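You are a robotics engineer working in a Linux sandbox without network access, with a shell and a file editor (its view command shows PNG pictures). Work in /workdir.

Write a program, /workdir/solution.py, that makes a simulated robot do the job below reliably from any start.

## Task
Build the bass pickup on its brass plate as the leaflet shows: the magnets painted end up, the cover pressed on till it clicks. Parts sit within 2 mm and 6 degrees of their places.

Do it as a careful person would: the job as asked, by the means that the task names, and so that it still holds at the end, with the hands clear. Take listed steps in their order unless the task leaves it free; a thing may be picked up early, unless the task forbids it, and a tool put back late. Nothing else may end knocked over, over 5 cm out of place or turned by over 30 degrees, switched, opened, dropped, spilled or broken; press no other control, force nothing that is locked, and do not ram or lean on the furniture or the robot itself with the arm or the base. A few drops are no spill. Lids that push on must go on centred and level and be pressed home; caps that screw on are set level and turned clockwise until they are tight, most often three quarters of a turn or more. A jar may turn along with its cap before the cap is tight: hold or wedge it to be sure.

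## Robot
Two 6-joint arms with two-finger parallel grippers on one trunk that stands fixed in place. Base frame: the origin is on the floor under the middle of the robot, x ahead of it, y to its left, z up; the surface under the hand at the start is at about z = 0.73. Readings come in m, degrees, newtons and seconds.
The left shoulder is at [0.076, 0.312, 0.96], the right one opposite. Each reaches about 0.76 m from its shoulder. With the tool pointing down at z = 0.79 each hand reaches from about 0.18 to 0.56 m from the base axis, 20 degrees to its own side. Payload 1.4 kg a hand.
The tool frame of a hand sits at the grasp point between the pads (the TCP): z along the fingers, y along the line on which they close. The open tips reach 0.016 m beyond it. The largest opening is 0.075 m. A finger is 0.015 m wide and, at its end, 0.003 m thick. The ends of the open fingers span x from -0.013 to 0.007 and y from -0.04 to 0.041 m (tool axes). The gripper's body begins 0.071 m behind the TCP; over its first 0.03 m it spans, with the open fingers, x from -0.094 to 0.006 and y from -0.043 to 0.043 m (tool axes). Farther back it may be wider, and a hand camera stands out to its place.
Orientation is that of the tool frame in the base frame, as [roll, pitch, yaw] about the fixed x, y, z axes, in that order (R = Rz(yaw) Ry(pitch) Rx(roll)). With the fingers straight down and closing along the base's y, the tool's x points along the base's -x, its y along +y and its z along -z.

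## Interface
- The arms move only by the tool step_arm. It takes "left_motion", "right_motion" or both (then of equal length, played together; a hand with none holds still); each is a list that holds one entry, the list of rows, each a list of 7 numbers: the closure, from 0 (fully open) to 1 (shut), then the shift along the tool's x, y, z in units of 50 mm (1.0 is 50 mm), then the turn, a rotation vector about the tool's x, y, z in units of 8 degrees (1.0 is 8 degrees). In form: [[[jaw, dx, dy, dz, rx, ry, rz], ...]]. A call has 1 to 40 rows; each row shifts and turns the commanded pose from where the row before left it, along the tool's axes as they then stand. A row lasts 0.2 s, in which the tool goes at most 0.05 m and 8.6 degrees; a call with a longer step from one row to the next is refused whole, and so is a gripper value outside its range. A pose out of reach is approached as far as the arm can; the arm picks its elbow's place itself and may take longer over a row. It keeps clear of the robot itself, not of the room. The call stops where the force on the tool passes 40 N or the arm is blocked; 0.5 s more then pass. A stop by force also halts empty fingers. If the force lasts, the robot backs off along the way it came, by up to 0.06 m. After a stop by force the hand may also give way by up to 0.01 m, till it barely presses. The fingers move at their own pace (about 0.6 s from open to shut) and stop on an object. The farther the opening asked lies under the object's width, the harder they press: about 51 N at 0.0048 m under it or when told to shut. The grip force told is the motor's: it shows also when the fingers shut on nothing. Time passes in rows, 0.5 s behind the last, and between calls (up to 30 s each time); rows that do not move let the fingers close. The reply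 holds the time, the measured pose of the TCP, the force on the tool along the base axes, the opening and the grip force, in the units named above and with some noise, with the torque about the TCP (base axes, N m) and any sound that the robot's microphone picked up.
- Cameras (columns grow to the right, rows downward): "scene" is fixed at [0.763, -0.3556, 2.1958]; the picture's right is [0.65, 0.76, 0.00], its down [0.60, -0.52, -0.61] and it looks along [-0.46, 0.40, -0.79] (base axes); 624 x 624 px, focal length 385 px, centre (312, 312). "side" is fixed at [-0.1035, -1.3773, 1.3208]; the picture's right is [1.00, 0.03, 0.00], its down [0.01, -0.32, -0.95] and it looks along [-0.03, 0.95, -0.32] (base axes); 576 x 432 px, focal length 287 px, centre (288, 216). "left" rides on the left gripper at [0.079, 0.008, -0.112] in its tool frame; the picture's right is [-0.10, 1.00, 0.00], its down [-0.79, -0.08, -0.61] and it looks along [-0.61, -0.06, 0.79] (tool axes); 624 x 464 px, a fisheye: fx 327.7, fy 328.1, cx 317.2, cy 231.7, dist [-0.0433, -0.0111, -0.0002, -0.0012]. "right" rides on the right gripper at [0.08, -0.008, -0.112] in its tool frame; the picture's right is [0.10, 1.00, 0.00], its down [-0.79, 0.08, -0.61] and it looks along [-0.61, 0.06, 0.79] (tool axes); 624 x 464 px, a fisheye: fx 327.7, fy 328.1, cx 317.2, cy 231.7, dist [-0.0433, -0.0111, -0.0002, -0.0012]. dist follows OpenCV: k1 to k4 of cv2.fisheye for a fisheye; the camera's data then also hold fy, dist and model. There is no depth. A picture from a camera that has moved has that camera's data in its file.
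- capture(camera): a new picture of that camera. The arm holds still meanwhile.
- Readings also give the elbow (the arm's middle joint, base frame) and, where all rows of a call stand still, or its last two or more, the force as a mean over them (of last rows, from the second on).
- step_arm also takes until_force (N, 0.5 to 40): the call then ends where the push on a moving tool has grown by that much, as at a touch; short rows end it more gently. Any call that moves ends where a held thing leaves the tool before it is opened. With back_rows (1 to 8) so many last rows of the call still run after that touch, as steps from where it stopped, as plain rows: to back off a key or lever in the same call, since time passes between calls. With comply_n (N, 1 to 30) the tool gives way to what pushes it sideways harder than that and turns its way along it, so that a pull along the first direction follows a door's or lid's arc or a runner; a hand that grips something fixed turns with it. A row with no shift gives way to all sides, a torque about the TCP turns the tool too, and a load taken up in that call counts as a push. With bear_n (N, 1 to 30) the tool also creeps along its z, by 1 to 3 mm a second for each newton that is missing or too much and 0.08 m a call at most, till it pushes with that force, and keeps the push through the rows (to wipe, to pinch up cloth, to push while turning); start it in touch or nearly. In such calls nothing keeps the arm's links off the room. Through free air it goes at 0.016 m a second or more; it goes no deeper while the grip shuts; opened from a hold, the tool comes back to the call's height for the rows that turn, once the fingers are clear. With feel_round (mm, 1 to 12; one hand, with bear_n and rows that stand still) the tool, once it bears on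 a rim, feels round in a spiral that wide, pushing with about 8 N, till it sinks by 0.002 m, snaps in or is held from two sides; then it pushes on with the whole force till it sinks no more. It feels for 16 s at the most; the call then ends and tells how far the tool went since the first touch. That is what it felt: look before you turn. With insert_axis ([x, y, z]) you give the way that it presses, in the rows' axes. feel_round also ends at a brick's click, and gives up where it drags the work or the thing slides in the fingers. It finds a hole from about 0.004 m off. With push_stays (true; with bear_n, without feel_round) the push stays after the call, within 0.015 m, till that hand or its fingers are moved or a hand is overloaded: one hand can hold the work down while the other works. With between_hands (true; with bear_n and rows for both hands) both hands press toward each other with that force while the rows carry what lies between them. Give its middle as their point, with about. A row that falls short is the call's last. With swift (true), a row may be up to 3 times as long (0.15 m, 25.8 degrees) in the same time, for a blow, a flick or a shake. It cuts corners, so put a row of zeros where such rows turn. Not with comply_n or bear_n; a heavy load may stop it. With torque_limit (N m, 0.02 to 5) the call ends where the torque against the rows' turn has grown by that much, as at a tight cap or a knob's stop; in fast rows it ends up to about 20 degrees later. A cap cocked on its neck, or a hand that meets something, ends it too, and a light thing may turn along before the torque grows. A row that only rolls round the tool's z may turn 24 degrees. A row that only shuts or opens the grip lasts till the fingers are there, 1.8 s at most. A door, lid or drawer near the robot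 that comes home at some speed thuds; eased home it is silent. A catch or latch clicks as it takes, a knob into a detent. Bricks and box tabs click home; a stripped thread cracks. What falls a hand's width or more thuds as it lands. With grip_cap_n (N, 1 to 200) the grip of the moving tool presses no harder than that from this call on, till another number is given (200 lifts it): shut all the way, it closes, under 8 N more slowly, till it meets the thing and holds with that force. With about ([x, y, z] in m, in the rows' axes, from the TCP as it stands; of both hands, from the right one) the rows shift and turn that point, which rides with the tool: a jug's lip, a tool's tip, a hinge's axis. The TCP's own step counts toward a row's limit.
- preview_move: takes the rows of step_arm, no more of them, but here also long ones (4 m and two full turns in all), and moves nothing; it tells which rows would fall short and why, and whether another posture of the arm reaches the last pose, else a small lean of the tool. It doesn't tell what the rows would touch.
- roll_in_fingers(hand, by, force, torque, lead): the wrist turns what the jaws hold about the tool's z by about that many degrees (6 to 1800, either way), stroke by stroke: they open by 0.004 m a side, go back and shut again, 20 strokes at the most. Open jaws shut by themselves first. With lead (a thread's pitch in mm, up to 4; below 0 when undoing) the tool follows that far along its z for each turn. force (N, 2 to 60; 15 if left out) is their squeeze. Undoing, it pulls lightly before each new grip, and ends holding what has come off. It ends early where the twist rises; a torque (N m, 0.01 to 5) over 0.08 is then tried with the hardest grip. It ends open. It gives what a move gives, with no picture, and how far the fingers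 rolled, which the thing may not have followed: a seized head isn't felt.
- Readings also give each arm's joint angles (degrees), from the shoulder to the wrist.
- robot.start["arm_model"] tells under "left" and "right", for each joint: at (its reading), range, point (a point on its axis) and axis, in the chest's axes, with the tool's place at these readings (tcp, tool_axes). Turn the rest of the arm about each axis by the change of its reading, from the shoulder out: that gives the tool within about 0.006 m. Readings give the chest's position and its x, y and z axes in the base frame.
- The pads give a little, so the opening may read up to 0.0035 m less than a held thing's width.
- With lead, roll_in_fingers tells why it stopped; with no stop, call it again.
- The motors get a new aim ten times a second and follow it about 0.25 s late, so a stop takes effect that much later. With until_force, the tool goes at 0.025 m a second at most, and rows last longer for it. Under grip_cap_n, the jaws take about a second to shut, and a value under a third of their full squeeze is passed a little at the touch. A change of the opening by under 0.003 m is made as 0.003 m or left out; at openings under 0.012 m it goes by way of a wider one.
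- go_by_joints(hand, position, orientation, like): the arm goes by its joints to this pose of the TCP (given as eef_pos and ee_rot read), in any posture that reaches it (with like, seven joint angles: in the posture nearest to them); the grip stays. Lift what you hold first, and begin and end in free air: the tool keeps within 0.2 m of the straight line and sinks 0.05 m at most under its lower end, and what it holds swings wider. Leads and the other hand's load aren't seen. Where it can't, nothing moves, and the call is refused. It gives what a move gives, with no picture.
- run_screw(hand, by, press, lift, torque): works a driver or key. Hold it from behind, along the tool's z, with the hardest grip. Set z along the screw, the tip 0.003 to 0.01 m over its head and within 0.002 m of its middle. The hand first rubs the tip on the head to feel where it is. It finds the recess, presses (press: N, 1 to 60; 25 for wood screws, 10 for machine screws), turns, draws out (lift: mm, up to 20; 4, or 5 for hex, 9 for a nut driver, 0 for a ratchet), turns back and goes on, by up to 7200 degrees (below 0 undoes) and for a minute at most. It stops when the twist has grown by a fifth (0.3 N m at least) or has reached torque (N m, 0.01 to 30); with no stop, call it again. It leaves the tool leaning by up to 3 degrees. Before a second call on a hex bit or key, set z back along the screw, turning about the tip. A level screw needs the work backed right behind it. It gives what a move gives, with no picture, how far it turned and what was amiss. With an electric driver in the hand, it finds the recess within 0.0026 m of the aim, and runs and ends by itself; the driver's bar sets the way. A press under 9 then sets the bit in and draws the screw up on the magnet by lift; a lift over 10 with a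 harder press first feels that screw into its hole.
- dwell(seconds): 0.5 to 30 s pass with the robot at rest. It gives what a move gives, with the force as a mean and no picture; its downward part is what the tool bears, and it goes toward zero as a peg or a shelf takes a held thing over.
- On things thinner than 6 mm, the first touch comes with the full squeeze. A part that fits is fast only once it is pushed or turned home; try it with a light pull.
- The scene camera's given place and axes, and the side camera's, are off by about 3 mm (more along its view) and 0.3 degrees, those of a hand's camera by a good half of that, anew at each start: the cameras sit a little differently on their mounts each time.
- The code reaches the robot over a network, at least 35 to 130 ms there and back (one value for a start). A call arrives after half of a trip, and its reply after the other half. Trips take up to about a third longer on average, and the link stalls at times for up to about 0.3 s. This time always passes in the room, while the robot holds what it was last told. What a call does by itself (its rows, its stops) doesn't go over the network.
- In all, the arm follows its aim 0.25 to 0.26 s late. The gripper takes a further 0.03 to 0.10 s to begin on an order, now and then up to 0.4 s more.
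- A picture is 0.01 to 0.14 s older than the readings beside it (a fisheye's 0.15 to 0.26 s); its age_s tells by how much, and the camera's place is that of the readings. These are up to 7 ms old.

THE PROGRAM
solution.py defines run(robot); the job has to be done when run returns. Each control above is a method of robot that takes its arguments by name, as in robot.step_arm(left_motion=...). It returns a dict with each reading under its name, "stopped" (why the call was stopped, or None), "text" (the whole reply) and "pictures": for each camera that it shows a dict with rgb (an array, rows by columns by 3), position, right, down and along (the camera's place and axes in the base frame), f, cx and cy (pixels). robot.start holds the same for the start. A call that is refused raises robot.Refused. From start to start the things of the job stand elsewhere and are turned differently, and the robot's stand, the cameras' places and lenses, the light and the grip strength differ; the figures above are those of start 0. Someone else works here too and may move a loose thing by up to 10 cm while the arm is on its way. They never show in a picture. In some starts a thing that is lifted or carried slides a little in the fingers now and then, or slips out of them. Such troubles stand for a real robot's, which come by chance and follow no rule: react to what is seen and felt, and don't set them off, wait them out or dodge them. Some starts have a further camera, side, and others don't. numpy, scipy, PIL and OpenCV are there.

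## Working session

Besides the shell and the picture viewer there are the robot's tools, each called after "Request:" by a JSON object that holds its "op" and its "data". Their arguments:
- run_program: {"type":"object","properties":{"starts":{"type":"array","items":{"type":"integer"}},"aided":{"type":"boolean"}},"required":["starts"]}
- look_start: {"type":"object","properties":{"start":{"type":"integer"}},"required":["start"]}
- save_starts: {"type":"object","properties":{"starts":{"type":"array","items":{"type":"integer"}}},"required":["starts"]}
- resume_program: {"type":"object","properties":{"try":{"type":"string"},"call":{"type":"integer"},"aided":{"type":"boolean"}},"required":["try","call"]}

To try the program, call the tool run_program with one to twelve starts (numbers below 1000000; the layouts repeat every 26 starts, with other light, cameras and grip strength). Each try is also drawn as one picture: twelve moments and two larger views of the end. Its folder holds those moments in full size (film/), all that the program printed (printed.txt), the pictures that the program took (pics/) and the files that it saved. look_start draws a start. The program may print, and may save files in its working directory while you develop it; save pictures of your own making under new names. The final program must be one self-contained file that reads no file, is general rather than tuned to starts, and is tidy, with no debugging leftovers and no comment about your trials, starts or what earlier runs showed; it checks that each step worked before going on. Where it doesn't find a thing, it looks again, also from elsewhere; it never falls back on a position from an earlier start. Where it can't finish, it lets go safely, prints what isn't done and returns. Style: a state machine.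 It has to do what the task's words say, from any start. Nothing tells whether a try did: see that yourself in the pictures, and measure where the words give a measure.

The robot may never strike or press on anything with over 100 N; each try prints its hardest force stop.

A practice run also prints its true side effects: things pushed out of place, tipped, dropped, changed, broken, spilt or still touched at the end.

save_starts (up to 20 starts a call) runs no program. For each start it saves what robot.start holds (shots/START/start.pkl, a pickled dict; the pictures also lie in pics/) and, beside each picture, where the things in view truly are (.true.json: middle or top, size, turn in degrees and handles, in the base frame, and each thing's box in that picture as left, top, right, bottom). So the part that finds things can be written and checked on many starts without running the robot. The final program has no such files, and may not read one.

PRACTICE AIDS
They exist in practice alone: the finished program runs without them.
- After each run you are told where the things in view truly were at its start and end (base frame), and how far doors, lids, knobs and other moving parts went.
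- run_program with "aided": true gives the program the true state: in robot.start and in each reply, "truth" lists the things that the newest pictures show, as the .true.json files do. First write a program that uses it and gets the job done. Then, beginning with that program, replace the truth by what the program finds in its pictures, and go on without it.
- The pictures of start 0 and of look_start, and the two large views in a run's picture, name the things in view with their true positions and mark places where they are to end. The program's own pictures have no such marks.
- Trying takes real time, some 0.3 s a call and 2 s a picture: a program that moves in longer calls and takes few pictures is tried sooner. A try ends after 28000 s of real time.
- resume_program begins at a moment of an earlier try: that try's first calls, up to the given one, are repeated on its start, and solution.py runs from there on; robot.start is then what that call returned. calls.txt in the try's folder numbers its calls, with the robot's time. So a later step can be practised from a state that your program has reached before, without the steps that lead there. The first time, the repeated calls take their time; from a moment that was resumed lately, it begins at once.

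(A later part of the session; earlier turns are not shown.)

```bash
cd /workdir; cat src/b_vision.py src/c_search.py; cat dev/hooks.py dev/r1.py dev/lg.sh dev/build.sh dev/m.py dev/z.py dev/rl.py
```

```text
# Edge models. A row is: point (3), direction (3), colour weights (3), drop, weight.
# The thing lies left of the direction, and is higher than its surroundings in the
# weighted colour (all weights zero: any contrast). Where a side face shows, the
# outline lies lower by the drop.
GREY = np.array([0.4, 0.45, 0.15])
REDNESS = np.array([1.0, 0.0, 0.0])
PALENESS = np.array([0.0, 0.3, 0.7])
WOODINESS = np.array([1.3, -1.3, 0.0])
WALNUT = np.array([0.0, -1.2, 0.9])
PAINTS = {"red": np.array([0.8, -1.3, 0.0]), "blue": np.array([-1.0, 0.0, 1.1])}
ANY = np.zeros(3)


def line(a, b, colour, count, drop=0.0, weight=1.0):
    a, b = np.asarray(a, float), np.asarray(b, float)
    points = a + np.outer((np.arange(count) + 0.5) / count, b - a)
    return np.hstack([points, np.tile(np.r_[(b - a) / norm(b - a), colour, drop, weight], (count, 1))])


def rectangle(xs, ys, z, colour, counts, margin=1.5, drop=0.0, weight=1.0, without=None):
    (x0, x1), (y0, y1), m = sorted(xs), sorted(ys), margin
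    sides = {"-y": ((x0 + m, y0), (x1 - m, y0)), "+x": ((x1, y0 + m), (x1, y1 - m)),
             "+y": ((x1 - m, y1), (x0 + m, y1)), "-x": ((x0, y1 - m), (x0, y0 + m))}
    return np.vstack([line((*a, z), (*b, z), colour, counts[name[1] == "x"], drop, weight)
                      for name, (a, b) in sides.items() if name != without])


def circle(x, y, z, radius, colour, count, drop=0.0, weight=1.0):
    angles = (np.arange(count) + 0.5) * 2 * np.pi / count
    c, s, zero = np.cos(angles), np.sin(angles), np.zeros(count)
    return np.hstack([np.c_[x + radius * c, y + radius * s, z + zero, -s, c, zero],
                      np.tile(np.r_[colour, drop, weight], (count, 1))])


def centred(half):
    return (-half[0], half[0]), (-half[1], half[1])


BOARD_OUTLINE = rectangle(*centred(BOARD_HALF), -4.0, WOODINESS, (24, 50), 4)
BOARD_EDGES = np.vstack(
    [rectangle(*centred(BOARD_HALF), -0.9, REDNESS, (30, 70), 4, weight=0.6),
     rectangle((-90.1, -76.05), (-65.05, 65.05), 0.0, PALENESS, (4, 30)),
     rectangle(RACK_X, RACK_Y, RACK_TOP, WALNUT, (20, 30), 3, drop=RACK_TOP, weight=0.7)]
    + [rectangle((26 * s, 33.4 * s), (-32.65, 32.65), 1.9, -REDNESS, (3, 24), drop=1.9, without=side)
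       for s, side in ((1, "-x"), (-1, "+x"))]
    + [rectangle((-15.25, 15.25), (55 * s, 62.45 * s), 1.9, -REDNESS, (14, 3), drop=1.9, without=side)
       for s, side in ((1, "-y"), (-1, "+y"))])

# A part's frame has its origin in the middle of its top face and y along its length.
PART_EDGES = {
    "plate": np.vstack([rectangle(*centred(PLATE_HALF), 0, REDNESS, (14, 30), 10)]
                       + [circle(0, y, 0, 1.4, -REDNESS, 10) for y in (-50.5, 50.5)]),
    "coil": np.vstack([rectangle(*centred((10.5, 43.0)), 0, PALENESS, (6, 24), 5, drop=0.6, weight=0.5)]
                      + [circle(0, y, 0, 5.0, -GREY, 18) for y in HOLE_YS]
                      + [circle(0, y, 0, 1.7, -GREY, 10) for y in (-PIN_Y, PIN_Y)]),
    "cover": np.vstack([rectangle(*centred((24.5, 45.65)), 0, -GREY, (16, 30), 5, drop=16.0)]
                       + [circle(x, y, 0, 5.3, ANY, 14, weight=0.8) for x in (-ROW_X, ROW_X) for y in HOLE_YS]),
    **{colour: circle(0, 0, 0, MAGNET_RADIUS, paint, 28, drop=PAINT_LENGTH) for colour, paint in PAINTS.items()}}


def finger_edges(opening):
    chain = np.vstack([FINGER_FRONT[::-1], FINGER_END[:1], FINGER_BACK])
    one, other = both_fingers(chain, opening)
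    counts = (12, 10, 10, 2, 4, 8, 8, 8)
    return np.vstack([line(one[i], one[i + 1], -GREY, n) for i, n in enumerate(counts)]
                     + [line(other[i + 1], other[i], -GREY, n) for i, n in enumerate(counts)])


class Fit:
    """A model's pose, how many of its edge points show, and how many of them the picture bears out."""

    def __init__(self, pose, shown, met):
        self.pose, self.shown, self.met = pose, shown, met
        self.share = met / max(shown, 1)


class View:
    """A picture from a hand camera. pose is the camera's pose in the frame that the models are given in."""

    def __init__(self, picture, pose):
        self.rgb = cv2.GaussianBlur(picture["rgb"].astype(np.float32), (0, 0), 0.7)
        self.focal = np.array([picture["f"], picture["fy"]])
        self.centre = np.array([picture["cx"], picture["cy"]]) - 0.5
        self.distortion = picture["dist"]
        self.pose = pose
        self.located = self.shows_load = False
        height, width = self.rgb.shape[:2]
        self.blind = np.ones((height, width), np.uint8)
        cv2.circle(self.blind, (width // 2, height // 2), int(self.focal[0]), 0, -1)
        cv2.rectangle(self.blind, (0, 0), (width - 1, height - 1), 1, 7)

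    def pixels(self, points):
        local = (points - self.pose[:3, 3]) @ self.pose[:3, :3]
        off_axis = np.hypot(local[..., 0], local[..., 1]) + 1e-9
        angle = np.minimum(np.arctan2(off_axis, local[..., 2]), 1.4)
        k, a2 = self.distortion, angle * angle
        bent = angle * (1 + a2 * (k[0] + a2 * (k[1] + a2 * (k[2] + a2 * k[3]))))
        return local[..., :2] * (bent / off_axis)[..., None] * self.focal + self.centre

    def cover_up(self, mask, points, margin):
        """Marks in the mask what the hull of these points hides."""
        between = np.vstack([points + t * (points[:, None] - points) for t in (0.25, 0.5, 1.0)]).reshape(-1, 3)
        hull = cv2.convexHull(np.round(self.pixels(between)).astype(np.int32))
        cv2.fillConvexPoly(mask, hull, 1)
        cv2.polylines(mask, [hull], True, 1, 2 * margin)

    def hide_gripper(self, tool, opening):
        tip = np.vstack([FINGER_FRONT[:3], FINGER_END, FINGER_BACK[:3]])
        root = np.vstack([FINGER_FRONT[2:], FINGER_BACK[2:], FINGER_ROOT])
        body = box_corners((-94, 3), (-48, 48), (-70, -112))
        for points in (*both_fingers(tip, opening), *both_fingers(root, opening), body):
            self.cover_up(self.blind, place(tool, points), 2)

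    @staticmethod
    def is_clear(mask, pixels):
        columns = np.clip(np.round(pixels[..., 0]).astype(int), 0, mask.shape[1] - 1)
        rows = np.clip(np.round(pixels[..., 1]).astype(int), 0, mask.shape[0] - 1)
        return mask[rows, columns] == 0

    def colours(self, pixels):
        pixels = pixels.astype(np.float32)
        return cv2.remap(self.rgb, pixels[..., 0], pixels[..., 1], cv2.INTER_CUBIC)

    def plan(self, xs, ys, z, mask=None):
        """The picture laid on a level plane: colours and visibility, indexed by x and then y."""
        grid = np.stack(np.meshgrid(xs, ys, [z], indexing="ij"), -1)[:, :, 0]
        pixels = self.pixels(grid)
        return np.maximum(self.colours(pixels), 1), self.is_clear(self.blind if mask is None else mask, pixels)

    def find_edges(self, pose, edges, reach, mask):
        """Seeks each edge point across its edge, up to reach pixels away."""
        eye = place(inv(pose), self.pose[:3, 3])
        local = edges[:, :3].copy()
        facing = (eye[0] - local[:, 0]) * edges[:, 4] - (eye[1] - local[:, 1]) * edges[:, 3] > 0
        local[:, 2] -= facing * edges[:, 9]
        points = place(pose, local)
        pixels = self.pixels(points)
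        along = self.pixels(points + 0.1 * edges[:, 3:6] @ pose[:3, :3].T) - pixels
        normals = np.c_[-along[:, 1], along[:, 0]] / (norm(along, axis=1)[:, None] + 1e-9)
        step = 0.5 if reach < 9 else 1.0
        offsets = np.arange(-reach - 3 * step, reach + 3.1 * step, step)
        profile = self.colours(pixels[:, None] + offsets[:, None] * normals[:, None])
        change = profile[:, :-2] - profile[:, 2:]
        slope = np.where(edges[:, 6:9].any(1)[:, None], np.einsum("nsc,nc->ns", change, edges[:, 6:9]),
                         np.abs(change @ GREY))
        offsets = offsets[1:-1]
        peak = (slope[:, 1:-1] >= slope[:, :-2]) & (slope[:, 1:-1] > slope[:, 2:])
        merit = np.where(peak, slope[:, 1:-1], 0) * np.exp(-0.5 * (offsets[1:-1] / reach) ** 2)
        rows, best = np.arange(len(edges)), merit.argmax(1) + 1
        before, top, after = slope[rows, best - 1], slope[rows, best], slope[rows, best + 1]
        offset = offsets[best] + step / 2 * np.clip((before - after) / np.minimum(before - 2 * top + after, -1e-6), -1, 1)
        found = pixels + normals * offset[:, None]
        shown = self.is_clear(mask, pixels)
        usable = shown & self.is_clear(mask, found) & (merit.max(1) > 2.0)
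        return local, found, normals, usable * np.clip(top / 10, 0, 1) * edges[:, 10], shown

    def fit(self, pose, edges, reaches, spread, mask=None, pivot=None):
        """Moves a model onto the picture's edges.

        spread tells how far the given pose may be off: along and about the axes of the
        frame pivot (by default the model's own). The fit also allows for bright areas
        spreading into dark ones by a fraction of a pixel.
        """
        mask = self.blind if mask is None else mask
        pivot = pose if pivot is None else pivot
        within = inv(pivot) @ pose
        stiffness = np.diag(1 / np.r_[spread, 0.25] ** 2)
        bright = np.sign(edges[:, 6:9].sum(1)) * (np.abs(edges[:, 6:9].sum(1)) > 0.7)
        change = np.zeros(7)
        for reach in reaches:
            local, found, normals, weights, shown = self.find_edges(pose, edges, reach, mask)
            for scale in (reach / 2, reach / 4, reach / 6, reach / 6):
                points = place(pose, local)
                pixels = self.pixels(points)
                misses = ((pixels - found) * normals).sum(1) + bright * change[6]
                slopes = np.stack([((self.pixels(points + 0.01 * axis) - pixels) * normals).sum(1)
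                                   for axis in np.eye(3)], 1) / 0.01
                arms = points - place(pivot, change[:3])
                jacobian = np.c_[slopes @ pivot[:3, :3], np.radians(np.cross(arms, slopes)) @ pivot[:3, :3], bright]
                trust = weights ** 2 / (1 + (misses / max(scale, 0.4)) ** 2) ** 2 / max(reach / 4, 0.5) ** 2
                change -= np.linalg.solve((jacobian.T * trust) @ jacobian + stiffness,
                                          (jacobian.T * trust) @ misses + stiffness @ change)
                pose = pivot @ frame(change[:3], from_rotvec(change[3:6])) @ within
        return Fit(pose, int(shown.sum()), int(((weights > 0) & (np.abs(misses) < 0.7)).sum()))


def find_board(view):
    """Seeks the wooden board on the green table, in a view whose pose is given in the base frame."""
    step = 5.0
    xs, ys = np.arange(200, 850, step), np.arange(-600, 600, step)
    colours, seen = view.plan(xs, ys, BOARD_TOP_IN_BASE)
    wood = (colours[..., 0] - colours[..., 1]) / (colours[..., 0] + colours[..., 1])
    wood = (np.clip(wood - 0.04, -0.07, 0.07) * seen).astype(np.float32)
    offsets = np.stack(np.meshgrid(*[np.arange(-270, 271, step)] * 2, indexing="ij"), -1)
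    guesses = []
    for yaw in range(-24, 25, 6):
        outside = (np.abs(offsets @ turn(Z, yaw)[:2, :2]) - BOARD_HALF).max(-1)
        match = cv2.filter2D(wood, -1, np.select([outside < 0, outside < 35], [1, -1.5]).astype(np.float32),
                             borderType=cv2.BORDER_CONSTANT)
        i, j = np.unravel_index(match.argmax(), match.shape)
        guesses.append((match[i, j], xs[i], ys[j], yaw))
    _, x, y, yaw = max(guesses)
    for shift in ((0, 0), (0, 25), (0, -25), (20, 0), (-20, 0)):
        pose = flat(x + shift[0], y + shift[1], BOARD_TOP_IN_BASE, yaw)
        pose = view.fit(pose, BOARD_OUTLINE, (40, 30, 20, 12, 8), (20, 20, 20, 6, 6, 6), pivot=view.pose).pose
        fit = view.fit(pose, BOARD_EDGES, (6, 4, 3, 2), (10, 10, 10, 3, 3, 3))
        if fit.share > 0.75 and fit.met > 200:
            return fit
    return None


def likely_places(view, kind, mask):
    """Where the picture, seen from above, has a coil's dark holes or a cover's dark body."""
    step = 2.0
    xs, ys = np.arange(-260, 240, step), np.arange(-380, 380, step)
    colours, seen = view.plan(xs, ys, 10.0, mask)
    seen = seen.astype(np.float32)
    light = colours @ GREY
    light = ((light / np.median(light[seen > 0]) / 2 if kind == "coil" else np.log(light)) * seen).astype(np.float32)
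    offsets = np.stack(np.meshgrid(*[np.arange(-64, 65, step)] * 2, indexing="ij"), -1)
    best, best_yaw = np.zeros(seen.shape), np.zeros(seen.shape)
    for yaw in range(-90, 90, 6):
        local = offsets @ turn(Z, yaw)[:2, :2]
        outside = (np.abs(local) - np.array(SIZES[kind][:2]) / 2).max(-1)
        if kind == "coil":
            from_hole = np.min([norm(local - (0, y), axis=-1) for y in HOLE_YS], 0)
            bright, dark = (outside < -1) & (from_hole > 6), from_hole < 4
        else:
            bright, dark = (outside > 4) & (outside < 14), outside < 0
        contrast = 0
        for sign, area in ((1, bright), (-1, dark)):
            kernel = (area / area.sum()).astype(np.float32)
            share = cv2.filter2D(seen, -1, kernel, borderType=cv2.BORDER_CONSTANT)
            mean = cv2.filter2D(light, -1, kernel, borderType=cv2.BORDER_CONSTANT) / np.maximum(share, 0.1)
            contrast = contrast + np.where(share > 0.6, sign * mean, -9)
        best_yaw[contrast > best] = yaw
        best = np.maximum(best, contrast)
    peaks = np.argwhere((best > 0.15) & (best == cv2.dilate(best, np.ones((21, 21)))))
    return [flat(xs[i], ys[j], 10.0, best_yaw[i, j]) for i, j in sorted(peaks, key=lambda p: -best[tuple(p)])[:4]]


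def fit_roughly_known(view, kind, guess, mask):
    """Fits a coil or cover that may lie on the board or the table, or lean on the board's edge."""
    eye, edges, half = view.pose[:3, 3], PART_EDGES[kind], SIZES[kind][2] / 2
    seen_at = half if kind == "cover" else 2 * half
    height = seen_at + TABLE * np.clip((np.abs(guess[:2, 3]) - BOARD_HALF).max() / 25, 0, 1)
    point = eye + (guess[:3, 3] - eye) * (eye[2] - height) / (eye[2] - guess[2, 3])
    wide = float(np.clip(2000 / norm(point - eye), 5, 14))
    fits = []
    for lean in (0, 25, -25) if kind == "coil" else (0, 12, -12):
        pose = frame(point, turn(Z, yaw_of(guess)) @ turn(Y, lean)) @ frame((0, 0, 2 * half - seen_at))
        if kind == "cover":
            pose = view.fit(pose, edges[edges[:, 9] > 0], (wide, wide, 4), (8, 8, 0.3, 0.5, 0.5, 8), mask).pose
        pose = view.fit(pose, edges, (wide, 4), (5, 5, 0.04 * wide, 2, 2, 5), mask).pose
        fits.append(view.fit(pose, edges, (3, 2, 2), (3, 3, 0.04 * wide, 3, 3, 3), mask))
    return max(fits, key=lambda fit: fit.met - 0.1 * tilt_of(fit.pose))


def painted(colours):
    """Which of these colours are those of the magnets' paints."""
    red, green, blue = np.moveaxis(colours, -1, 0)
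    return {"red": (red - green > 45) & (green - blue < 0.22 * (red - green)) & (red > 1.3 * green),
            "blue": (blue - red > 8) & (blue - green > 8)}


def leaflet_foot(view, mask):
    """The x of the leaflet's lower edge, or None where it doesn't show."""
    xs = np.arange(BOARD_HALF[0] + 15, 380, 2.0)
    colours, seen = view.plan(xs, np.arange(-160, 160, 4.0), TABLE, mask)
    paper = cv2.erode((seen & (colours[..., 0] > colours[..., 1])).astype(np.uint8), np.ones((31, 11)))
    feet = xs[paper.argmax(0)[paper.any(0)]] - 30
    return np.percentile(feet, 15) if len(feet) > 12 else None




# ---- dev hooks
import pickle as _pk, time as _time, os as _os, traceback as _tb
np.set_printoptions(precision=2, suppress=True, linewidth=200)
LOG = []; _F = open('log.txt', 'w'); _os.makedirs('ov', exist_ok=True); _os.makedirs('ck', exist_ok=True)
def say(*a): print(*a, file=_F, flush=True)
class Counted:
    def __init__(s, r): s.r = r; s.n = 0; s.start = r.start; s.Refused = r.Refused; s.truth = r.start.get('truth'); s.t = 0
    def __getattr__(s, k):
        if k.startswith('__'): raise AttributeError(k)
        def f(**kw):
            s.n += 1; r = getattr(s.r, k)(**kw); s.truth = r.get('truth', s.truth); s.t = r.get('time', s.t)
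            odd = [l for l in r['text'].split('\n') if l and not l.startswith(('time', 'left_', 'right_', 'chest', 'truth', 'left joints', 'right joints', 'stops so far')) and 'allow a turn' not in l and k != 'capture']
            if odd or r.get('stopped'): say('   TEXT', s.n, r.get('stopped'), odd)
            return r
        return f
def nm(p): return p.kind + '(%.1f %.1f %.1f y%.1f t%.1f)' % (*p.pose[:3, 3], yaw_of(p.pose), tilt_of(p.pose))
_fit = View.fit
def _fit2(self, pose, edges, *a, **k):
    f = _fit(self, pose, edges, *a, **k)
    self.__dict__.setdefault('fits', []).append((next((n for n, e in PART_EDGES.items() if e is edges), 'board' if edges is BOARD_EDGES else 'held' if len(edges) < 20 else '?'), f))
    return f
View.fit = _fit2
_picture = Arm.picture
def _pic(self):
    self.last_picture = _picture(self); return self.last_picture
Arm.picture = _pic
def overlay(bench, view, rgb, name):
    im = cv2.resize(rgb[..., ::-1], None, fx=2, fy=2, interpolation=cv2.INTER_CUBIC)
    for pose, e, c in [(np.eye(4), BOARD_EDGES, (255, 255, 0))] + [(p.pose, PART_EDGES[p.kind], (0, 255, 0)) for p in [bench.plate] + bench.parts]:
        px = view.pixels(place(pose, e[:, :3]))
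        for q in px[view.is_clear(view.blind, px)]: cv2.circle(im, tuple(int(v) for v in np.round((q * 2 + .5) * 4)), 3, c, -1, cv2.LINE_AA, 2)
    cv2.imwrite(name, im[::-1, ::-1], [1, 88])
_look = Bench.look
def _look2(self, arm):
    before = arm.pose; n0 = list(self.parts)
    pre = _pk.dumps((self, {k: v for k, v in arm.__dict__.items() if k not in ('robot', 'last_picture')}))
    v = _look(self, arm); n = arm.robot.n
    _pk.dump((pre, arm.last_picture, arm.reading, arm.joints, arm.opening), open('ck/look%04d.pkl' % n, 'wb'))
    last = {}
    for k, f in v.fits: last.setdefault(k, []).append('%d/%d' % (f.met, f.shown))
    say(' look', n, arm.side[0], 'ok' if v.located else 'LOST', 'corr', difference(arm.pose, before), 'op %.1f' % arm.opening, ' '.join(k + ':' + ','.join(x if len(x) < 4 else x[:1] + ['..%d..' % len(x)] + x[-1:]) for k, x in last.items() if k != '?'),
        ('load ' + nm(arm.load) + ' ' + str(arm.load_in_hand[:3, 3]) + ('' if v.shows_load else ' UNSEEN')) if arm.load else '', ['GONE ' + nm(p) for p in n0 if p not in self.parts] or '')
    overlay(self, v, arm.last_picture['rgb'], 'ov/%04d.jpg' % n)
    return v
Bench.look = _look2
_settle = Arm.settle
def _settle2(self, pose, *a, **k):
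    n = self.robot.n; _settle(self, pose, *a, **k)
    say('  settle', self.robot.n - n, difference(pose, self.pose), 'aim-read', (self.aim - self.reading)[:3, 3].round(1), 'F', self.force)
Arm.settle = _settle2
_take = Arm.take_readings
_M = open('moves.pkl', 'wb')
def _take2(self, reply):
    _take(self, reply)
    if hasattr(self, 'aim'): _pk.dump(('move', self.side, self.robot.n, reply['time'], self.aim, self.reading, self.joints, self.force, self.opening, None), _M); _M.flush()
Arm.take_readings = _take2
_saw = Arm.saw_itself_at
def _saw2(self, pose, doubt):
    _pk.dump(('saw', self.side, self.robot.n, self.robot.t, pose, self.reading, self.joints, self.world, doubt, self.load and self.load.kind), _M); _saw(self, pose, doubt)
Arm.saw_itself_at = _saw2
_offset = Bench.offset
def _offset2(self, part, goal):
    r = _offset(self, part, goal); say('  OFF', part.kind, np.array(r), (part.pose - self.pose_of(goal))[:3, 3], 't%.1f' % tilt_of(part.pose)); return r
Bench.offset = _offset2
_bear = Arm.bear_down
def _bear2(self, touch, force):
    _bear(self, touch, force); say('  BEAR', force, 'F', self.force, 'moved', difference(self.reading, touch), 'click', self.heard_click)
Arm.bear_down = _bear2
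def describe(m):
    return '%s %s pitch %.0f open %.0f spin %.0f lean %.0f %s' % (m.arm.side, nm(m.part), m.pitch, m.opening, m.spin, m.lean, '' if isinstance(m.goal, Seat) else 'STAGE')
def drive(robot, stop=lambda job, state: False, resume=None):
    robot = Counted(robot)
    if resume:
        job, name, robot.n, seats = _pk.load(open(resume, 'rb')); SEATS[:] = seats
        job.robot = robot
        for a in job.arms: a.robot = robot
        state = getattr(job, name)
    else:
        job = Job(robot); state = job.get_ready
    try:
        while state and not stop(job, state):
            job.robot = None; job.trouble = str(job.trouble)
            for a in job.arms: a.robot = None; a.last_picture = None
            _pk.dump((job, state.__name__, robot.n, SEATS), open('ck/%04d_%s.pkl' % (robot.n, state.__name__), 'wb'))
            job.robot = robot
            for a in job.arms: a.robot = robot
            say('STATE', robot.n, 't%.0f' % robot.t, state.__name__, describe(job.move) if state.__name__ == 'approach' else ('!! %s %s' % (job.setbacks, job.trouble)) if state.__name__ in ('recover', 'finish') else '')
            if state.__name__ in ('choose', 'finish'): say('  parts', *[nm(p) + ('*' if p.seat else '') for p in [job.bench.plate] + job.bench.parts if p.kind not in MAGNETS], 'leaflet', job.bench.leaflet, 'magnets', sum(p.kind in MAGNETS for p in job.bench.parts))
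            state = job.step(state)
    except Exception:
        say(_tb.format_exc()); print(_tb.format_exc()[-400:])
    return job
import sys as _sys, types as _ty
_m = _ty.ModuleType('lib'); _m.__dict__.update(globals()); _sys.modules['lib'] = _m
for _c in (Job, Arm, Bench, Part, Seat, Move, Planner, Kinematics, ReadingError): _c.__module__ = 'lib'
def run(robot):
    drive(robot)
#!/bin/bash
# compact log; optional call range
grep -v "None \['stops so far[^']*'\]$" /workdir/runs/$1*/log.txt | sed -E -e "s/'stops so far[^']*',? ?//" -e 's/ (board|cover|coil|plate|red|blue|held):([0-9/]+,(\.\.[0-9]+\.\.,)?)*([0-9/]+)/ \1:\4/g' -e 's/ +/ /g' -e 's/\[ /[/g' | awk -v a=${2:-0} -v b=${3:-99999} '{ if ($1=="STATE"||$1=="look"||$1=="TEXT") n=$2; if (n>=a && n<=b) print }'
#!/bin/bash
cd /workdir; cat src/*.py > dev/lib.py
if [ -z "$1" ]; then cp dev/lib.py solution.py; else cat dev/lib.py dev/hooks.py $1 > solution.py; fi
python3 -m py_compile solution.py
import sys,cv2,numpy as np,glob
d=sys.argv[1]; sc=float(sys.argv[2]); cols=int(sys.argv[3])
d=glob.glob(f'/workdir/runs/{d}*')[0]
ims=[]
for n in sys.argv[4:]:
    im=cv2.resize(cv2.imread(f'{d}/ov/{int(n):04d}.jpg'),None,fx=sc,fy=sc,interpolation=cv2.INTER_AREA); cv2.putText(im,n,(5,25),0,.8,(255,255,255),2); ims.append(im)
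while len(ims)%cols: ims.append(ims[0]*0)
cv2.imwrite('/tmp/p.png',np.vstack([np.hstack(ims[i:i+cols]) for i in range(0,len(ims),cols)]))
"""zoomed crops round the grip"""
import sys,cv2,numpy as np,glob
d=glob.glob(f'/workdir/runs/{sys.argv[1]}*')[0]; half=int(sys.argv[2]); cols=int(sys.argv[3]); ims=[]
for n in sys.argv[4:]:
    im=cv2.imread(f'{d}/ov/{int(n):04d}.jpg'); cy,cx=530,612
    im=cv2.resize(im[max(cy-half,0):cy+half,cx-half:cx+half],(480,480),interpolation=cv2.INTER_CUBIC); cv2.putText(im,n,(5,25),0,.8,(255,255,255),2); ims.append(im)
while len(ims)%cols: ims.append(ims[0]*0)
cv2.imwrite('/tmp/p.png',np.vstack([np.hstack(ims[i:i+cols]) for i in range(0,len(ims),cols)]))
"""replay looks offline"""
import sys,pickle,glob,time,os; sys.path.insert(0,'/workdir/dev')
import lib
from lib import *
np.set_printoptions(precision=2,suppress=True,linewidth=200)
_h=open('/workdir/dev/hooks.py').read()
exec(_h[_h.index('def nm('):_h.index('_picture = Arm')]); exec(_h[_h.index('def overlay'):_h.index('_look = Bench')])
def load(d,n):
    d=glob.glob(f'/workdir/runs/{d}*')[0]
    pre,pic,reading,joints,opening=pickle.load(open(f'{d}/ck/look{int(n):04d}.pkl','rb'))
    b,ad=pickle.loads(pre); a=Arm.__new__(Arm); a.__dict__.update(ad); a.reading,a.joints,a.opening=reading,joints,opening; a.picture=lambda:pic
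    return b,a,pic,d
def looks(d): return [int(f[-8:-4]) for f in sorted(glob.glob(glob.glob(f'/workdir/runs/{d}*')[0]+'/ck/look*.pkl'))]
if __name__=='__main__':
    for n in sys.argv[2:] or looks(sys.argv[1]):
        b,a,pic,d=load(sys.argv[1],n); before=a.pose; n0=list(b.parts); t=time.time()
        v=b.look(a); last={}
        for k,f in v.fits: last.setdefault(k,[]).append('%d/%d'%(f.met,f.shown))
        print(n,a.side[0],v.located,difference(a.pose,before),' '.join(k+':'+','.join(x if len(x)<4 else x[:1]+['..%d..'%len(x)]+x[-1:]) for k,x in last.items() if k!='?'),['GONE '+nm(p) for p in n0 if p not in b.parts] or '',nm(a.load) if a.load else '','%.1fs'%(time.time()-t))
        overlay(b,v,pic['rgb'],f'{d}/ov/{int(n):04d}.jpg')
```

```bash
cd /workdir; ls runs | tail -12; dev/lg.sh 015_start0 | grep -E "STATE|TEXT|BEAR" | awk '{printf "%s\n",$0}' | cut -c1-200 | grep -vE "STATE [0-9]+ t[0-9]+ (choose|carry|grasp|release)" | head -120
```

```text
012_start11
012_start4
012_start6
012_start9
013_start5
013_start6
013_start9
014_start7
015_start0
015_start11
015_start4
015_start9
STATE 0 t0 get_ready 
STATE 6 t7 find_kit 
STATE 13 t19 approach right coil(-92.2 136.1 14.0 y-10.7 t2.5) pitch 36 open 35 spin 0 lean 0 
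STATE 18 t29 survey 
STATE 23 t42 approach right coil(-87.6 -229.0 7.5 y14.2 t7.6) pitch -24 open 35 spin -180 lean 0 
STATE 47 t77 lower_into_place 
STATE 62 t90 approach right coil(-92.0 136.1 14.1 y-10.8 t0.2) pitch 28 open 35 spin 0 lean 0 
STATE 93 t123 lower_into_place 
STATE 182 t204 recover !! 1 the coil doesn't go into place
STATE 190 t210 set_down 
STATE 201 t221 approach right coil(-67.2 130.3 13.7 y-0.6 t0.2) pitch 36 open 35 spin 0 lean 0 
STATE 230 t246 recover !! 2 the grip on the coil part is amiss
STATE 231 t247 approach left coil(-68.1 130.4 14.1 y-0.7 t0.9) pitch 42 open 35 spin 0 lean 0 
STATE 273 t291 lower_into_place 
STATE 320 t331 approach right red(-24.0 115.0 19.5 y-0.0 t0.0) pitch -24 open 24 spin -20 lean 13 
STATE 354 t370 recover !! 1 the grip on the red part is amiss
STATE 355 t371 approach right red(-23.8 115.1 19.5 y0.0 t0.0) pitch 36 open 24 spin 0 lean -13 
STATE 378 t398 insert_magnet 
STATE 404 t426 approach right red(-24.0 147.0 19.5 y-0.0 t0.0) pitch 36 open 24 spin 0 lean -13 
STATE 434 t456 insert_magnet 
STATE 482 t507 approach left red(24.0 179.0 19.5 y-0.0 t0.0) pitch 36 open 24 spin 0 lean -13 
STATE 516 t546 insert_magnet 
STATE 569 t598 approach right red(24.0 83.0 19.5 y-0.0 t0.0) pitch -24 open 24 spin 120 lean 13 
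 TEXT 579 stopped in row 1 (right hand): the force on the tool passed its limit at 40 N (the readings are from after the stop); the commanded pose is now the measured one ['stopped in row 1 (right han
STATE 579 t620 recover !! 1 stopped in row 1 (right hand): the force on the tool passed its limit at 40 N (the readings are from after the stop); the commanded pose is now the measured one
STATE 580 t621 approach right red(24.1 83.1 19.5 y0.0 t0.0) pitch 36 open 24 spin 0 lean -13 
STATE 608 t653 insert_magnet 
STATE 626 t672 approach right blue(-24.0 83.0 17.5 y-0.0 t0.0) pitch 28 open 24 spin 0 lean -13 
STATE 650 t697 insert_magnet 
STATE 685 t732 approach left blue(-24.0 179.0 17.5 y-0.0 t0.0) pitch 36 open 24 spin 0 lean -13 
STATE 719 t770 insert_magnet 
STATE 783 t836 recover !! 1 a blue magnet doesn't go into its hole
STATE 792 t843 insert_magnet 
STATE 851 t905 approach right blue(24.0 115.0 17.5 y-0.0 t0.0) pitch 42 open 24 spin 0 lean -13 
STATE 874 t937 insert_magnet 
STATE 888 t953 approach left blue(24.0 147.0 17.5 y-0.0 t0.0) pitch 28 open 24 spin 0 lean -13 
STATE 922 t990 insert_magnet 
STATE 982 t1050 inspect 
STATE 988 t1061 approach right cover(-8.5 -229.3 12.3 y86.7 t12.4) pitch 28 open 63 spin -180 lean 0 
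STATE 1019 t1091 lower_into_place 
STATE 1093 t1162 recover !! 1 the cover doesn't go into place
STATE 1102 t1169 lower_into_place 
STATE 1174 t1232 recover !! 2 the cover doesn't go into place
STATE 1182 t1238 set_down 
STATE 1194 t1250 approach right cover(0.6 -129.7 16.0 y-0.1 t0.2) pitch 20 open 63 spin 0 lean 0 
STATE 1223 t1276 lower_into_place 
STATE 1317 t1363 recover !! 3 the cover doesn't go into place
STATE 1326 t1370 set_down 
STATE 1338 t1381 approach right cover(-0.0 -130.6 15.9 y0.0 t0.1) pitch 36 open 63 spin 0 lean 0 
STATE 1368 t1407 lower_into_place 
STATE 1471 t1506 recover !! 4 the cover doesn't go into place
STATE 1479 t1513 set_down 
STATE 1496 t1527 approach right cover(1.1 -131.1 15.9 y-0.1 t0.1) pitch 42 open 63 spin 0 lean 0 
STATE 1535 t1562 lower_into_place 
STATE 1629 t1646 recover !! 5 the cover doesn't go into place
STATE 1637 t1652 set_down 
STATE 1648 t1664 approach right cover(-0.7 -130.4 15.9 y-0.5 t0.2) pitch 20 open 63 spin 0 lean 0 
STATE 1665 t1681 recover !! 6 the grip on the cover part is amiss
STATE 1666 t1682 approach right cover(-1.5 -130.5 16.9 y-0.4 t0.1) pitch -24 open 63 spin 0 lean 0 
STATE 1689 t1709 lower_into_place 
STATE 1789 t1802 recover !! 7 the cover doesn't go into place
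STATE 1798 t1809 set_down 
STATE 1810 t1820 approach right cover(0.5 -129.8 15.8 y-0.1 t0.3) pitch 28 open 63 spin 0 lean 0 
STATE 1845 t1857 lower_into_place 
STATE 1941 t1942 recover !! 8 the cover doesn't go into place
STATE 1949 t1948 set_down 
STATE 1963 t1960 approach right cover(0.5 -130.0 15.9 y0.1 t0.1) pitch -24 open 63 spin 0 lean 0 
STATE 1980 t1982 finish !! 9 the grip on the cover part is amiss
STATE 1982 t1987 report 
```

```bash
cd /workdir; dev/lg.sh 015_start0 980 1100 | cut -c1-230
```

```text
 look 982 l ok corr [-0.19 -0.18 0.03 -0.07 0.04 -0.1 ] op 16.0 board:338/343 plate:34/55 
 OFF blue [0. 0.] [0. 0. 0.] t0.0
STATE 982 t1050 choose 
 parts plate(-0.4 4.0 2.6 y-0.1 t0.0) cover(-8.5 -229.3 12.3 y86.7 t12.4) coil(10.6 0.6 16.6 y0.5 t0.0)* coil(-11.3 -0.3 16.6 y0.3 t0.0)* leaflet 185.9 magnets 8
STATE 982 t1050 inspect 
 look 988 r ok corr [-0.81 -0.57 0.94 0.02 -0.13 -0.05] op 74.9 board:296/318 coil:43/48 plate:34/68 
 OFF blue [0. 0.] [0. 0. 0.] t0.0
 OFF red [0. 0.] [0. 0. 0.] t0.0
 OFF red [0. 0.] [0. 0. 0.] t0.0
 OFF blue [0. 0.] [0. 0. 0.] t0.0
 OFF blue [1.08 0. ] [0.58 -0.91 0. ] t0.0
 OFF blue [0.91 0. ] [-0.05 -0.91 0. ] t0.0
 OFF red [0.98 0. ] [0.37 -0.91 0. ] t0.0
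 OFF red [0.92 0. ] [0.16 -0.91 0. ] t0.0
STATE 988 t1061 choose 
 parts plate(-0.4 4.0 2.6 y-0.1 t0.0) cover(-8.5 -229.3 12.3 y86.7 t12.4) coil(11.0 0.7 16.6 y-0.2 t0.0)* coil(-11.5 0.6 16.6 y-0.3 t0.0)* leaflet 185.9 magnets 8
STATE 988 t1061 approach right cover(-8.5 -229.3 12.3 y86.7 t12.4) pitch 28 open 63 spin -180 lean 0 
 look 992 r ok corr [-4. 2.78 0.63 -0.03 -0.08 0.03] op 62.5 board:187/190 cover:182/201 
 look 995 r ok corr [-0.52 -0.01 0. 0.12 0.09 0. ] op 62.5 board:152/153 cover:95/204 
STATE 995 t1069 grasp 
 settle 2 [-0.53 0.62 -1.61 0.05 0.22 0.16] aim-read [-3.6 -3. 0.4] F [0.1 1. 1. ]
 settle 4 [-0.23 0.06 1.15 0. 0.03 -0.03] aim-read [-2.7 -2. 5.7] F [0.4 0.6 0.5]
 look 1004 r ok corr [0.17 -0.37 -0.51 -0.03 0.09 0.07] op 62.5 board:126/130 cover:55/204 
 settle 3 [-0.15 0.38 -0.17 -0.06 -0.04 -0.07] aim-read [-2.9 -1.5 6.7] F [0.9 0.1 0. ]
 look 1009 r ok corr [0.02 -0.15 -0.09 0.01 -0.02 -0.02] op 62.5 board:131/134 cover:68/204 
 look 1012 r ok corr [0.06 -0.49 0. 0.01 0.01 -0.01] op 48.6 board:133/136 cover:62/184 
STATE 1013 t1084 carry 
 look 1016 r ok corr [-0.72 0.2 0.06 -0.07 -0.03 -0.08] op 48.6 board:179/179 cover:132/178 load cover(-11.1 -231.2 51.4 y87.9 t11.7) [-1.58 -0.22 11.13] 
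 look 1019 r ok corr [5.32 0.17 0.22 -0.08 -0.27 -0.14] op 48.6 board:233/249 cover:126/178 plate:7/34 load cover(8.6 4.4 53.8 y179.3 t1.4) [-1.42 -0.22 10.99] 
STATE 1019 t1091 lower_into_place 
 look 1022 r ok corr [0.72 0.62 -0.44 -0.07 0.01 0.1 ] op 48.6 board:230/257 cover:160/178 load cover(-1.1 5.2 34.1 y-179.8 t0.5) [-1.46 -0.25 10.95] 
 settle 4 [0.37 0.31 -0.54 0.15 -0.06 0.23] aim-read [-1.3 -0.5 1.1] F [-0.8 -0.9 0.1]
 look 1028 r ok corr [-0.57 1.12 0.04 -0.02 -0.05 0.13] op 48.6 board:231/256 cover:103/177 load cover(-1.3 4.8 36.1 y179.8 t0.3) [-1.5 -0.23 11. ] 
 settle 4 [0.38 -0.34 -0.21 -0.01 -0.17 -0.06] aim-read [-1.7 -2. -2.6] F [-5.9 -2.3 -0.4]
 look 1034 r ok corr [-0.17 0.92 0.88 -0.04 -0.04 0.03] op 48.6 board:237/258 cover:92/177 load cover(-0.9 5.1 36.3 y-179.9 t0.2) [-1.4 -0.24 10.85] 
 settle 4 [-0.6 0.3 0.51 -0.22 0.41 0.18] aim-read [-4.4 -2.5 -3. ] F [6.9 2.6 -0.5]
 look 1041 r ok corr [0.38 -0.25 1.73 0.03 -0.02 -0.05] op 48.6 board:224/252 cover:155/176 load cover(0.6 4.4 31.4 y179.8 t2.9) [-1.32 -0.39 10.36] 
 OFF cover [1.21 15.09] [1. 0.45 12.78] t2.9
 look 1044 r ok corr [0.29 0.42 -0.6 -0.06 -0.08 0.1 ] op 48.6 board:223/251 cover:163/176 load cover(0.3 6.2 26.7 y179.7 t7.9) [-1.89 -0.28 10.89] 
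 OFF cover [2.74 14.44] [0.71 2.18 8.12] t7.9
 look 1047 r ok corr [0.5 0.22 0.07 -0.05 -0.07 -0.16] op 48.6 board:233/256 cover:166/173 load cover(0.7 4.4 30.2 y-179.9 t3.6) [-1.96 -0.25 10.85] 
 OFF cover [1.28 14.55] [1.03 0.41 11.55] t3.6
 look 1051 r ok corr [-0.09 0.04 -1.33 -0.07 0.06 0.07] op 48.6 board:220/240 cover:163/173 load cover(0.0 2.6 32.0 y179.7 t1.1) [-2.07 -0.25 11. ] 
 settle 3 [0.12 -0.22 0.35 -0.04 -0.12 -0.15] aim-read [-1.7 -1. 1. ] F [-1.4 0.3 -0.3]
 look 1056 r ok corr [0.23 -0.34 0.07 -0.04 -0.01 -0.07] op 48.6 board:212/213 cover:89/174 load cover(-0.3 4.1 35.3 y179.9 t0.2) [-2.22 -0.28 11.21] 
 look 1059 r ok corr [0.72 -1.01 1.39 0.08 0.11 -0.08] op 48.6 board:207/208 cover:157/173 load cover(2.8 5.2 33.0 y179.2 t0.3) [-2.14 -0.29 11.04] 
 OFF cover [4.08 14.67] [3.19 1.24 14.43] t0.3
 look 1063 r ok corr [-0.16 0.51 -1.5 -0.01 -0.04 0.06] op 48.6 board:210/211 cover:150/173 load cover(0.1 3.9 35.2 y179.8 t0.4) [-2.4 -0.25 11.44] 
 look 1066 r ok corr [0.27 -0.01 1.98 0.01 -0.02 -0.07] op 48.6 board:209/213 cover:152/173 load cover(4.7 5.4 33.6 y179.9 t1.2) [-2.09 -0.2 11.01] 
 OFF cover [5.34 15.7 ] [5.1 1.41 14.98] t1.2
 look 1070 r ok corr [0.47 -0.64 -1.57 -0.08 0.06 -0. ] op 48.6 board:210/210 cover:151/173 load cover(0.5 4.4 36.0 y179.8 t0.5) [-2.34 -0.27 11.37] 
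 settle 4 [-0.1 -0.97 -1.18 -0.04 0. -0.04] aim-read [-2.5 -2. -2.8] F [-1.3 -1. -0.9]
 look 1076 r ok corr [-0.26 0.29 0.06 0.05 -0.01 -0.02] op 48.6 board:220/220 cover:150/173 load cover(-0.5 5.0 36.9 y180.0 t0.1) [-2.17 -0.3 11.11] 
 settle 3 [0.07 -0.14 -0.25 -0.1 -0.04 -0.03] aim-read [-2.1 -1.9 -2.6] F [-1.2 0.4 0.8]
 look 1081 r ok corr [-0.32 0.68 0.15 -0.05 0. 0.08] op 48.6 board:218/218 cover:149/173 load cover(-0.8 4.8 35.5 y-180.0 t0.1) [-2.17 -0.29 11.11] 
 settle 2 [-0.25 -0.15 -0.01 -0.04 0.11 -0.05] aim-read [-2.6 -2.1 -2.8] F [0. -0.1 -0.6]
 look 1086 r ok corr [0.78 -0.82 1.73 0.08 -0.03 -0.08] op 48.6 board:208/208 cover:159/171 load cover(1.7 5.1 32.9 y179.6 t0.1) [-2.05 -0.26 10.9 ] 
 OFF cover [2.58 14.33] [2.03 1.12 14.26] t0.1
 look 1089 r ok corr [0.09 0.25 0.54 0.06 -0.08 -0.09] op 48.6 board:208/209 cover:161/171 load cover(1.5 5.4 32.9 y179.7 t0.8) [-1.96 -0.3 10.72] 
 OFF cover [2.51 14.9 ] [1.88 1.37 14.33] t0.8
 look 1092 r ok corr [0.08 -0.52 0.25 0.06 -0.12 0.03] op 48.6 board:209/211 cover:142/169 load cover(0.7 6.3 30.5 y-179.7 t3.3) [-1.87 -0.35 10.38] 
 OFF cover [2.84 14.6 ] [1.1 2.26 11.86] t3.3
STATE 1093 t1162 recover !! 1 the cover doesn't go into place
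 look 1096 r ok corr [-0.09 -0.93 -1.73 -0.12 0.11 -0.01] op 48.6 board:233/233 cover:144/169 load cover(-3.3 0.5 49.2 y-179.8 t5.5) [-1.98 -0.28 10.55] 
STATE 1096 t1165 carry 
 look 1099 r ok corr [0.32 -0.24 0.28 0.06 0.02 -0.03] op 48.6 board:239/239 cover:145/169 load cover(-2.9 0.7 52.7 y-179.8 t5.4) [-2.02 -0.31 10.62] 
```

```bash
cd /workdir; dev/lg.sh 015_start0 | grep "parts plate" | awk '{print $2,$3,$4,$5}' | uniq -c | head -30; python3 dev/m.py 015_start0 0.5 2 982 988 1022 1041
```

```text
      3 plate(0.0 0.0 2.6 y-0.0
      1 plate(0.0 0.1 2.6 y0.1
      2 plate(-0.2 0.2 2.6 y0.0
     20 plate(-0.4 4.0 2.6 y-0.1
```

View /tmp/p.png

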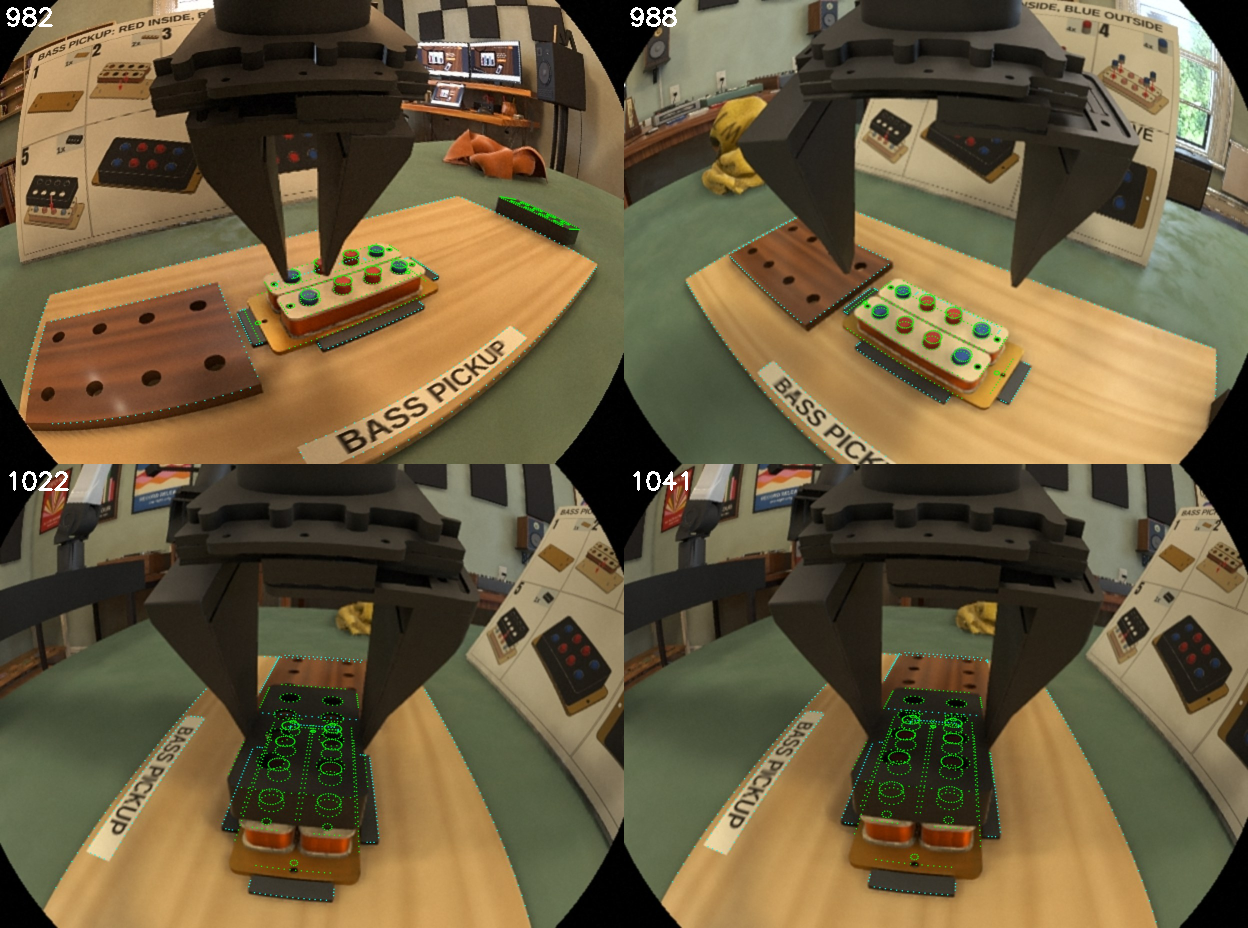

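```bash
cd /workdir; for f in j5 j8 j9 j10; do echo "--- $f"; cat dev/$f.py; done
```

```text
--- j5
from j1 import *
def aligned(d):
    T=table(d); out=[]
    for side in ('left','right'):
        S=[r for r in T if r['side']==side]
        for a,b in zip(S,S[1:]): a['aim2']=b['aim']; a['qc2']=ik(a['K'],b['aim'],a['q'])
        S=S[:-1]
        for p,r in zip(S,S[1:]):
            out.append(dict(d=d,side=side,n=r['n'],t=r['t'],dt=r['t']-p['t'],q=r['q'],qc=r['qc2'],dc=r['qc2']-p['qc2'],dq=r['q']-p['q'],e=r['qc2']-r['q'],e0=p['qc2']-p['q'],rd=r['rd'],dx=(r['rd']-p['rd'])[:3,3],da=(r['aim2']-p['aim2'])[:3,3],F=r['F'],op=r['op'],J=r['K'].forward(r['q'])[1]))
    return sorted(out,key=lambda r:r['n'])
if __name__=='__main__':
    import os
    d=glob.glob('/workdir/runs/'+sys.argv[1])[0]; f=d+'/al.pkl'
    if not os.path.exists(f): pickle.dump(aligned(d),open(f,'wb'))
    for r in pickle.load(open(f,'rb')):
        if int(sys.argv[2])<=r['n']<=int(sys.argv[3]): print(r['n'],'%.1f'%r['dt'],'dc',r['dc'],'dq',r['dq'],'e',r['e'],'da',r['da'].round(1),'dx',r['dx'].round(1))
    print(r['q'])
--- j8
from j1 import *
P=[]
for d in sorted(glob.glob('/workdir/runs/015*')):
    s=int(d.split('start')[1]); st=pickle.load(open(f'/workdir/shots/{s%26}/start.pkl','rb'))
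    K={x:Kinematics(st,x) for x in ('left','right')}
    seq={'left':[],'right':[]}
    for m in moves(d):
        side=m[1]
        if m[0]=='move': seq[side].append(('q',m[2],ik(K[side],m[5],m[6]),m[7]))
        else:
            _,_,n,t,pose,rd,q,world,doubt,load=m
            if doubt<0.9:
                qr=ik(K[side],rd,q); seq[side].append(('saw',n,qr,difference(world@pose,rd),K[side].forward(qr)[1],load))
    for side in seq: P.append((d[-7:],side,seq[side]))
pickle.dump(P,open('/tmp/P.pkl','wb'))
--- j9
import pickle,numpy as np
from numpy.linalg import norm
np.set_printoptions(precision=2,suppress=True,linewidth=200)
P=pickle.load(open('/tmp/P.pkl','rb'))
def pairs(seq,b):
    h=np.zeros(6); q=None; last=None; out=[]
    for r in seq:
        if r[0]=='q':
            if q is not None: h=np.clip(h-(r[2]-q),-b/2,b/2)
            q=r[2]
        else:
            if last is not None and np.abs(r[2]-last[0][2]).max()<8 and r[5]==last[0][5] and r[1]-last[0][1]<9:
                out.append((r[4],r[3]-last[0][3],h-last[1],r[1]))
            last=(r,h.copy())
    return out
W=np.array([1,1,1,3,3,3])
for d,side,seq in P:
    b=np.zeros(6); o=pairs(seq,b)
    if len(o)<25: continue
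    def cost(b):
        return np.mean([np.minimum(norm((de-J@dh)*W),3) for J,de,dh,n in pairs(seq,b)])
    c0=cost(b)
    for it in range(2):
        for j in range(6):
            b[j]=min(np.arange(0,0.8,0.05),key=lambda v:cost(np.r_[b[:j],v,b[j+1:]]))
    o2=pairs(seq,b)
    print(d,side,len(o),'b',b,'cost %.2f -> %.2f'%(c0,cost(b)),'xy pct',np.percentile([norm(de[:2]) for J,de,dh,n in o],[50,90]),np.percentile([norm((de-J@dh)[:2]) for J,de,dh,n in o2],[50,90]),'z',np.percentile([abs((de-J@dh)[2]) for J,de,dh,n in o2],[50,90]))
    print('    hidden dq sd',np.std([np.linalg.solve(J,de) for J,de,dh,n in o],0),np.std([np.linalg.solve(J,de)-dh for J,de,dh,n in o2],0))
--- j10
from j6 import *
from scipy.optimize import minimize
SEQ=[]
for d in sorted(glob.glob('/workdir/runs/015*')):
    ok={(r['n']) for r in free(d) if r['state']!='survey' and r['rd'][2,3]<850}
    R=pickle.load(open(d+'/al.pkl','rb'))
    for side in ('left','right'):
        S=[dict(r,ok=r['n'] in ok) for r in R if r['side']==side and r['n']<1100]
        SEQ.append(S)
def run(p,base=False):
    half,L,km,pull=p[:6],abs(p[6]),p[7],p[8]
    out=[]
    for S in SEQ:
        mid=np.zeros(6)
        for r in S:
            dq,e0,e=r['dq'],r['e0'],r['e']
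            w=1-np.exp(-np.abs(dq)/L)
            pred=e0+pull*w*(mid+half*np.sign(dq)-e0)
            if base: pred=e0
            if r['ok'] and np.abs(r['dc']).max()>0.01 and np.abs(e0).max()<2: out.append((norm(r['da']),*(r['J'][:3]@(e-pred))))
            if np.abs(e).max()<2: mid=mid+km*w*(e-half*np.sign(dq)-mid)
    return np.array(out)
def cost(p):
    o=run(p); o=o[(o[:,0]>2.5)&(o[:,0]<40)]; return np.mean(np.sqrt(o[:,1]**2+o[:,2]**2+0.3*o[:,3]**2))
def rep(o):
    for lo,hi in ((0,1),(1,2.5),(2.5,6),(6,15),(15,40),(40,999)):
        s=o[(o[:,0]>lo)&(o[:,0]<=hi)]; print('  ',lo,hi,len(s),'xy',np.percentile(norm(s[:,1:3],axis=1),[50,90]),'z',np.percentile(np.abs(s[:,3]),[50,90]))
p=np.array([0.16,0.38,0.12,0.12,0.22,0.15,0.3,0.3,0.8])
print('base'); rep(run(p,True)); print('init',cost(p)); rep(run(p))
r=minimize(cost,p,method='Powell',options=dict(maxfev=350,xtol=0.02)); print(r.x,r.fun); rep(run(r.x))
```

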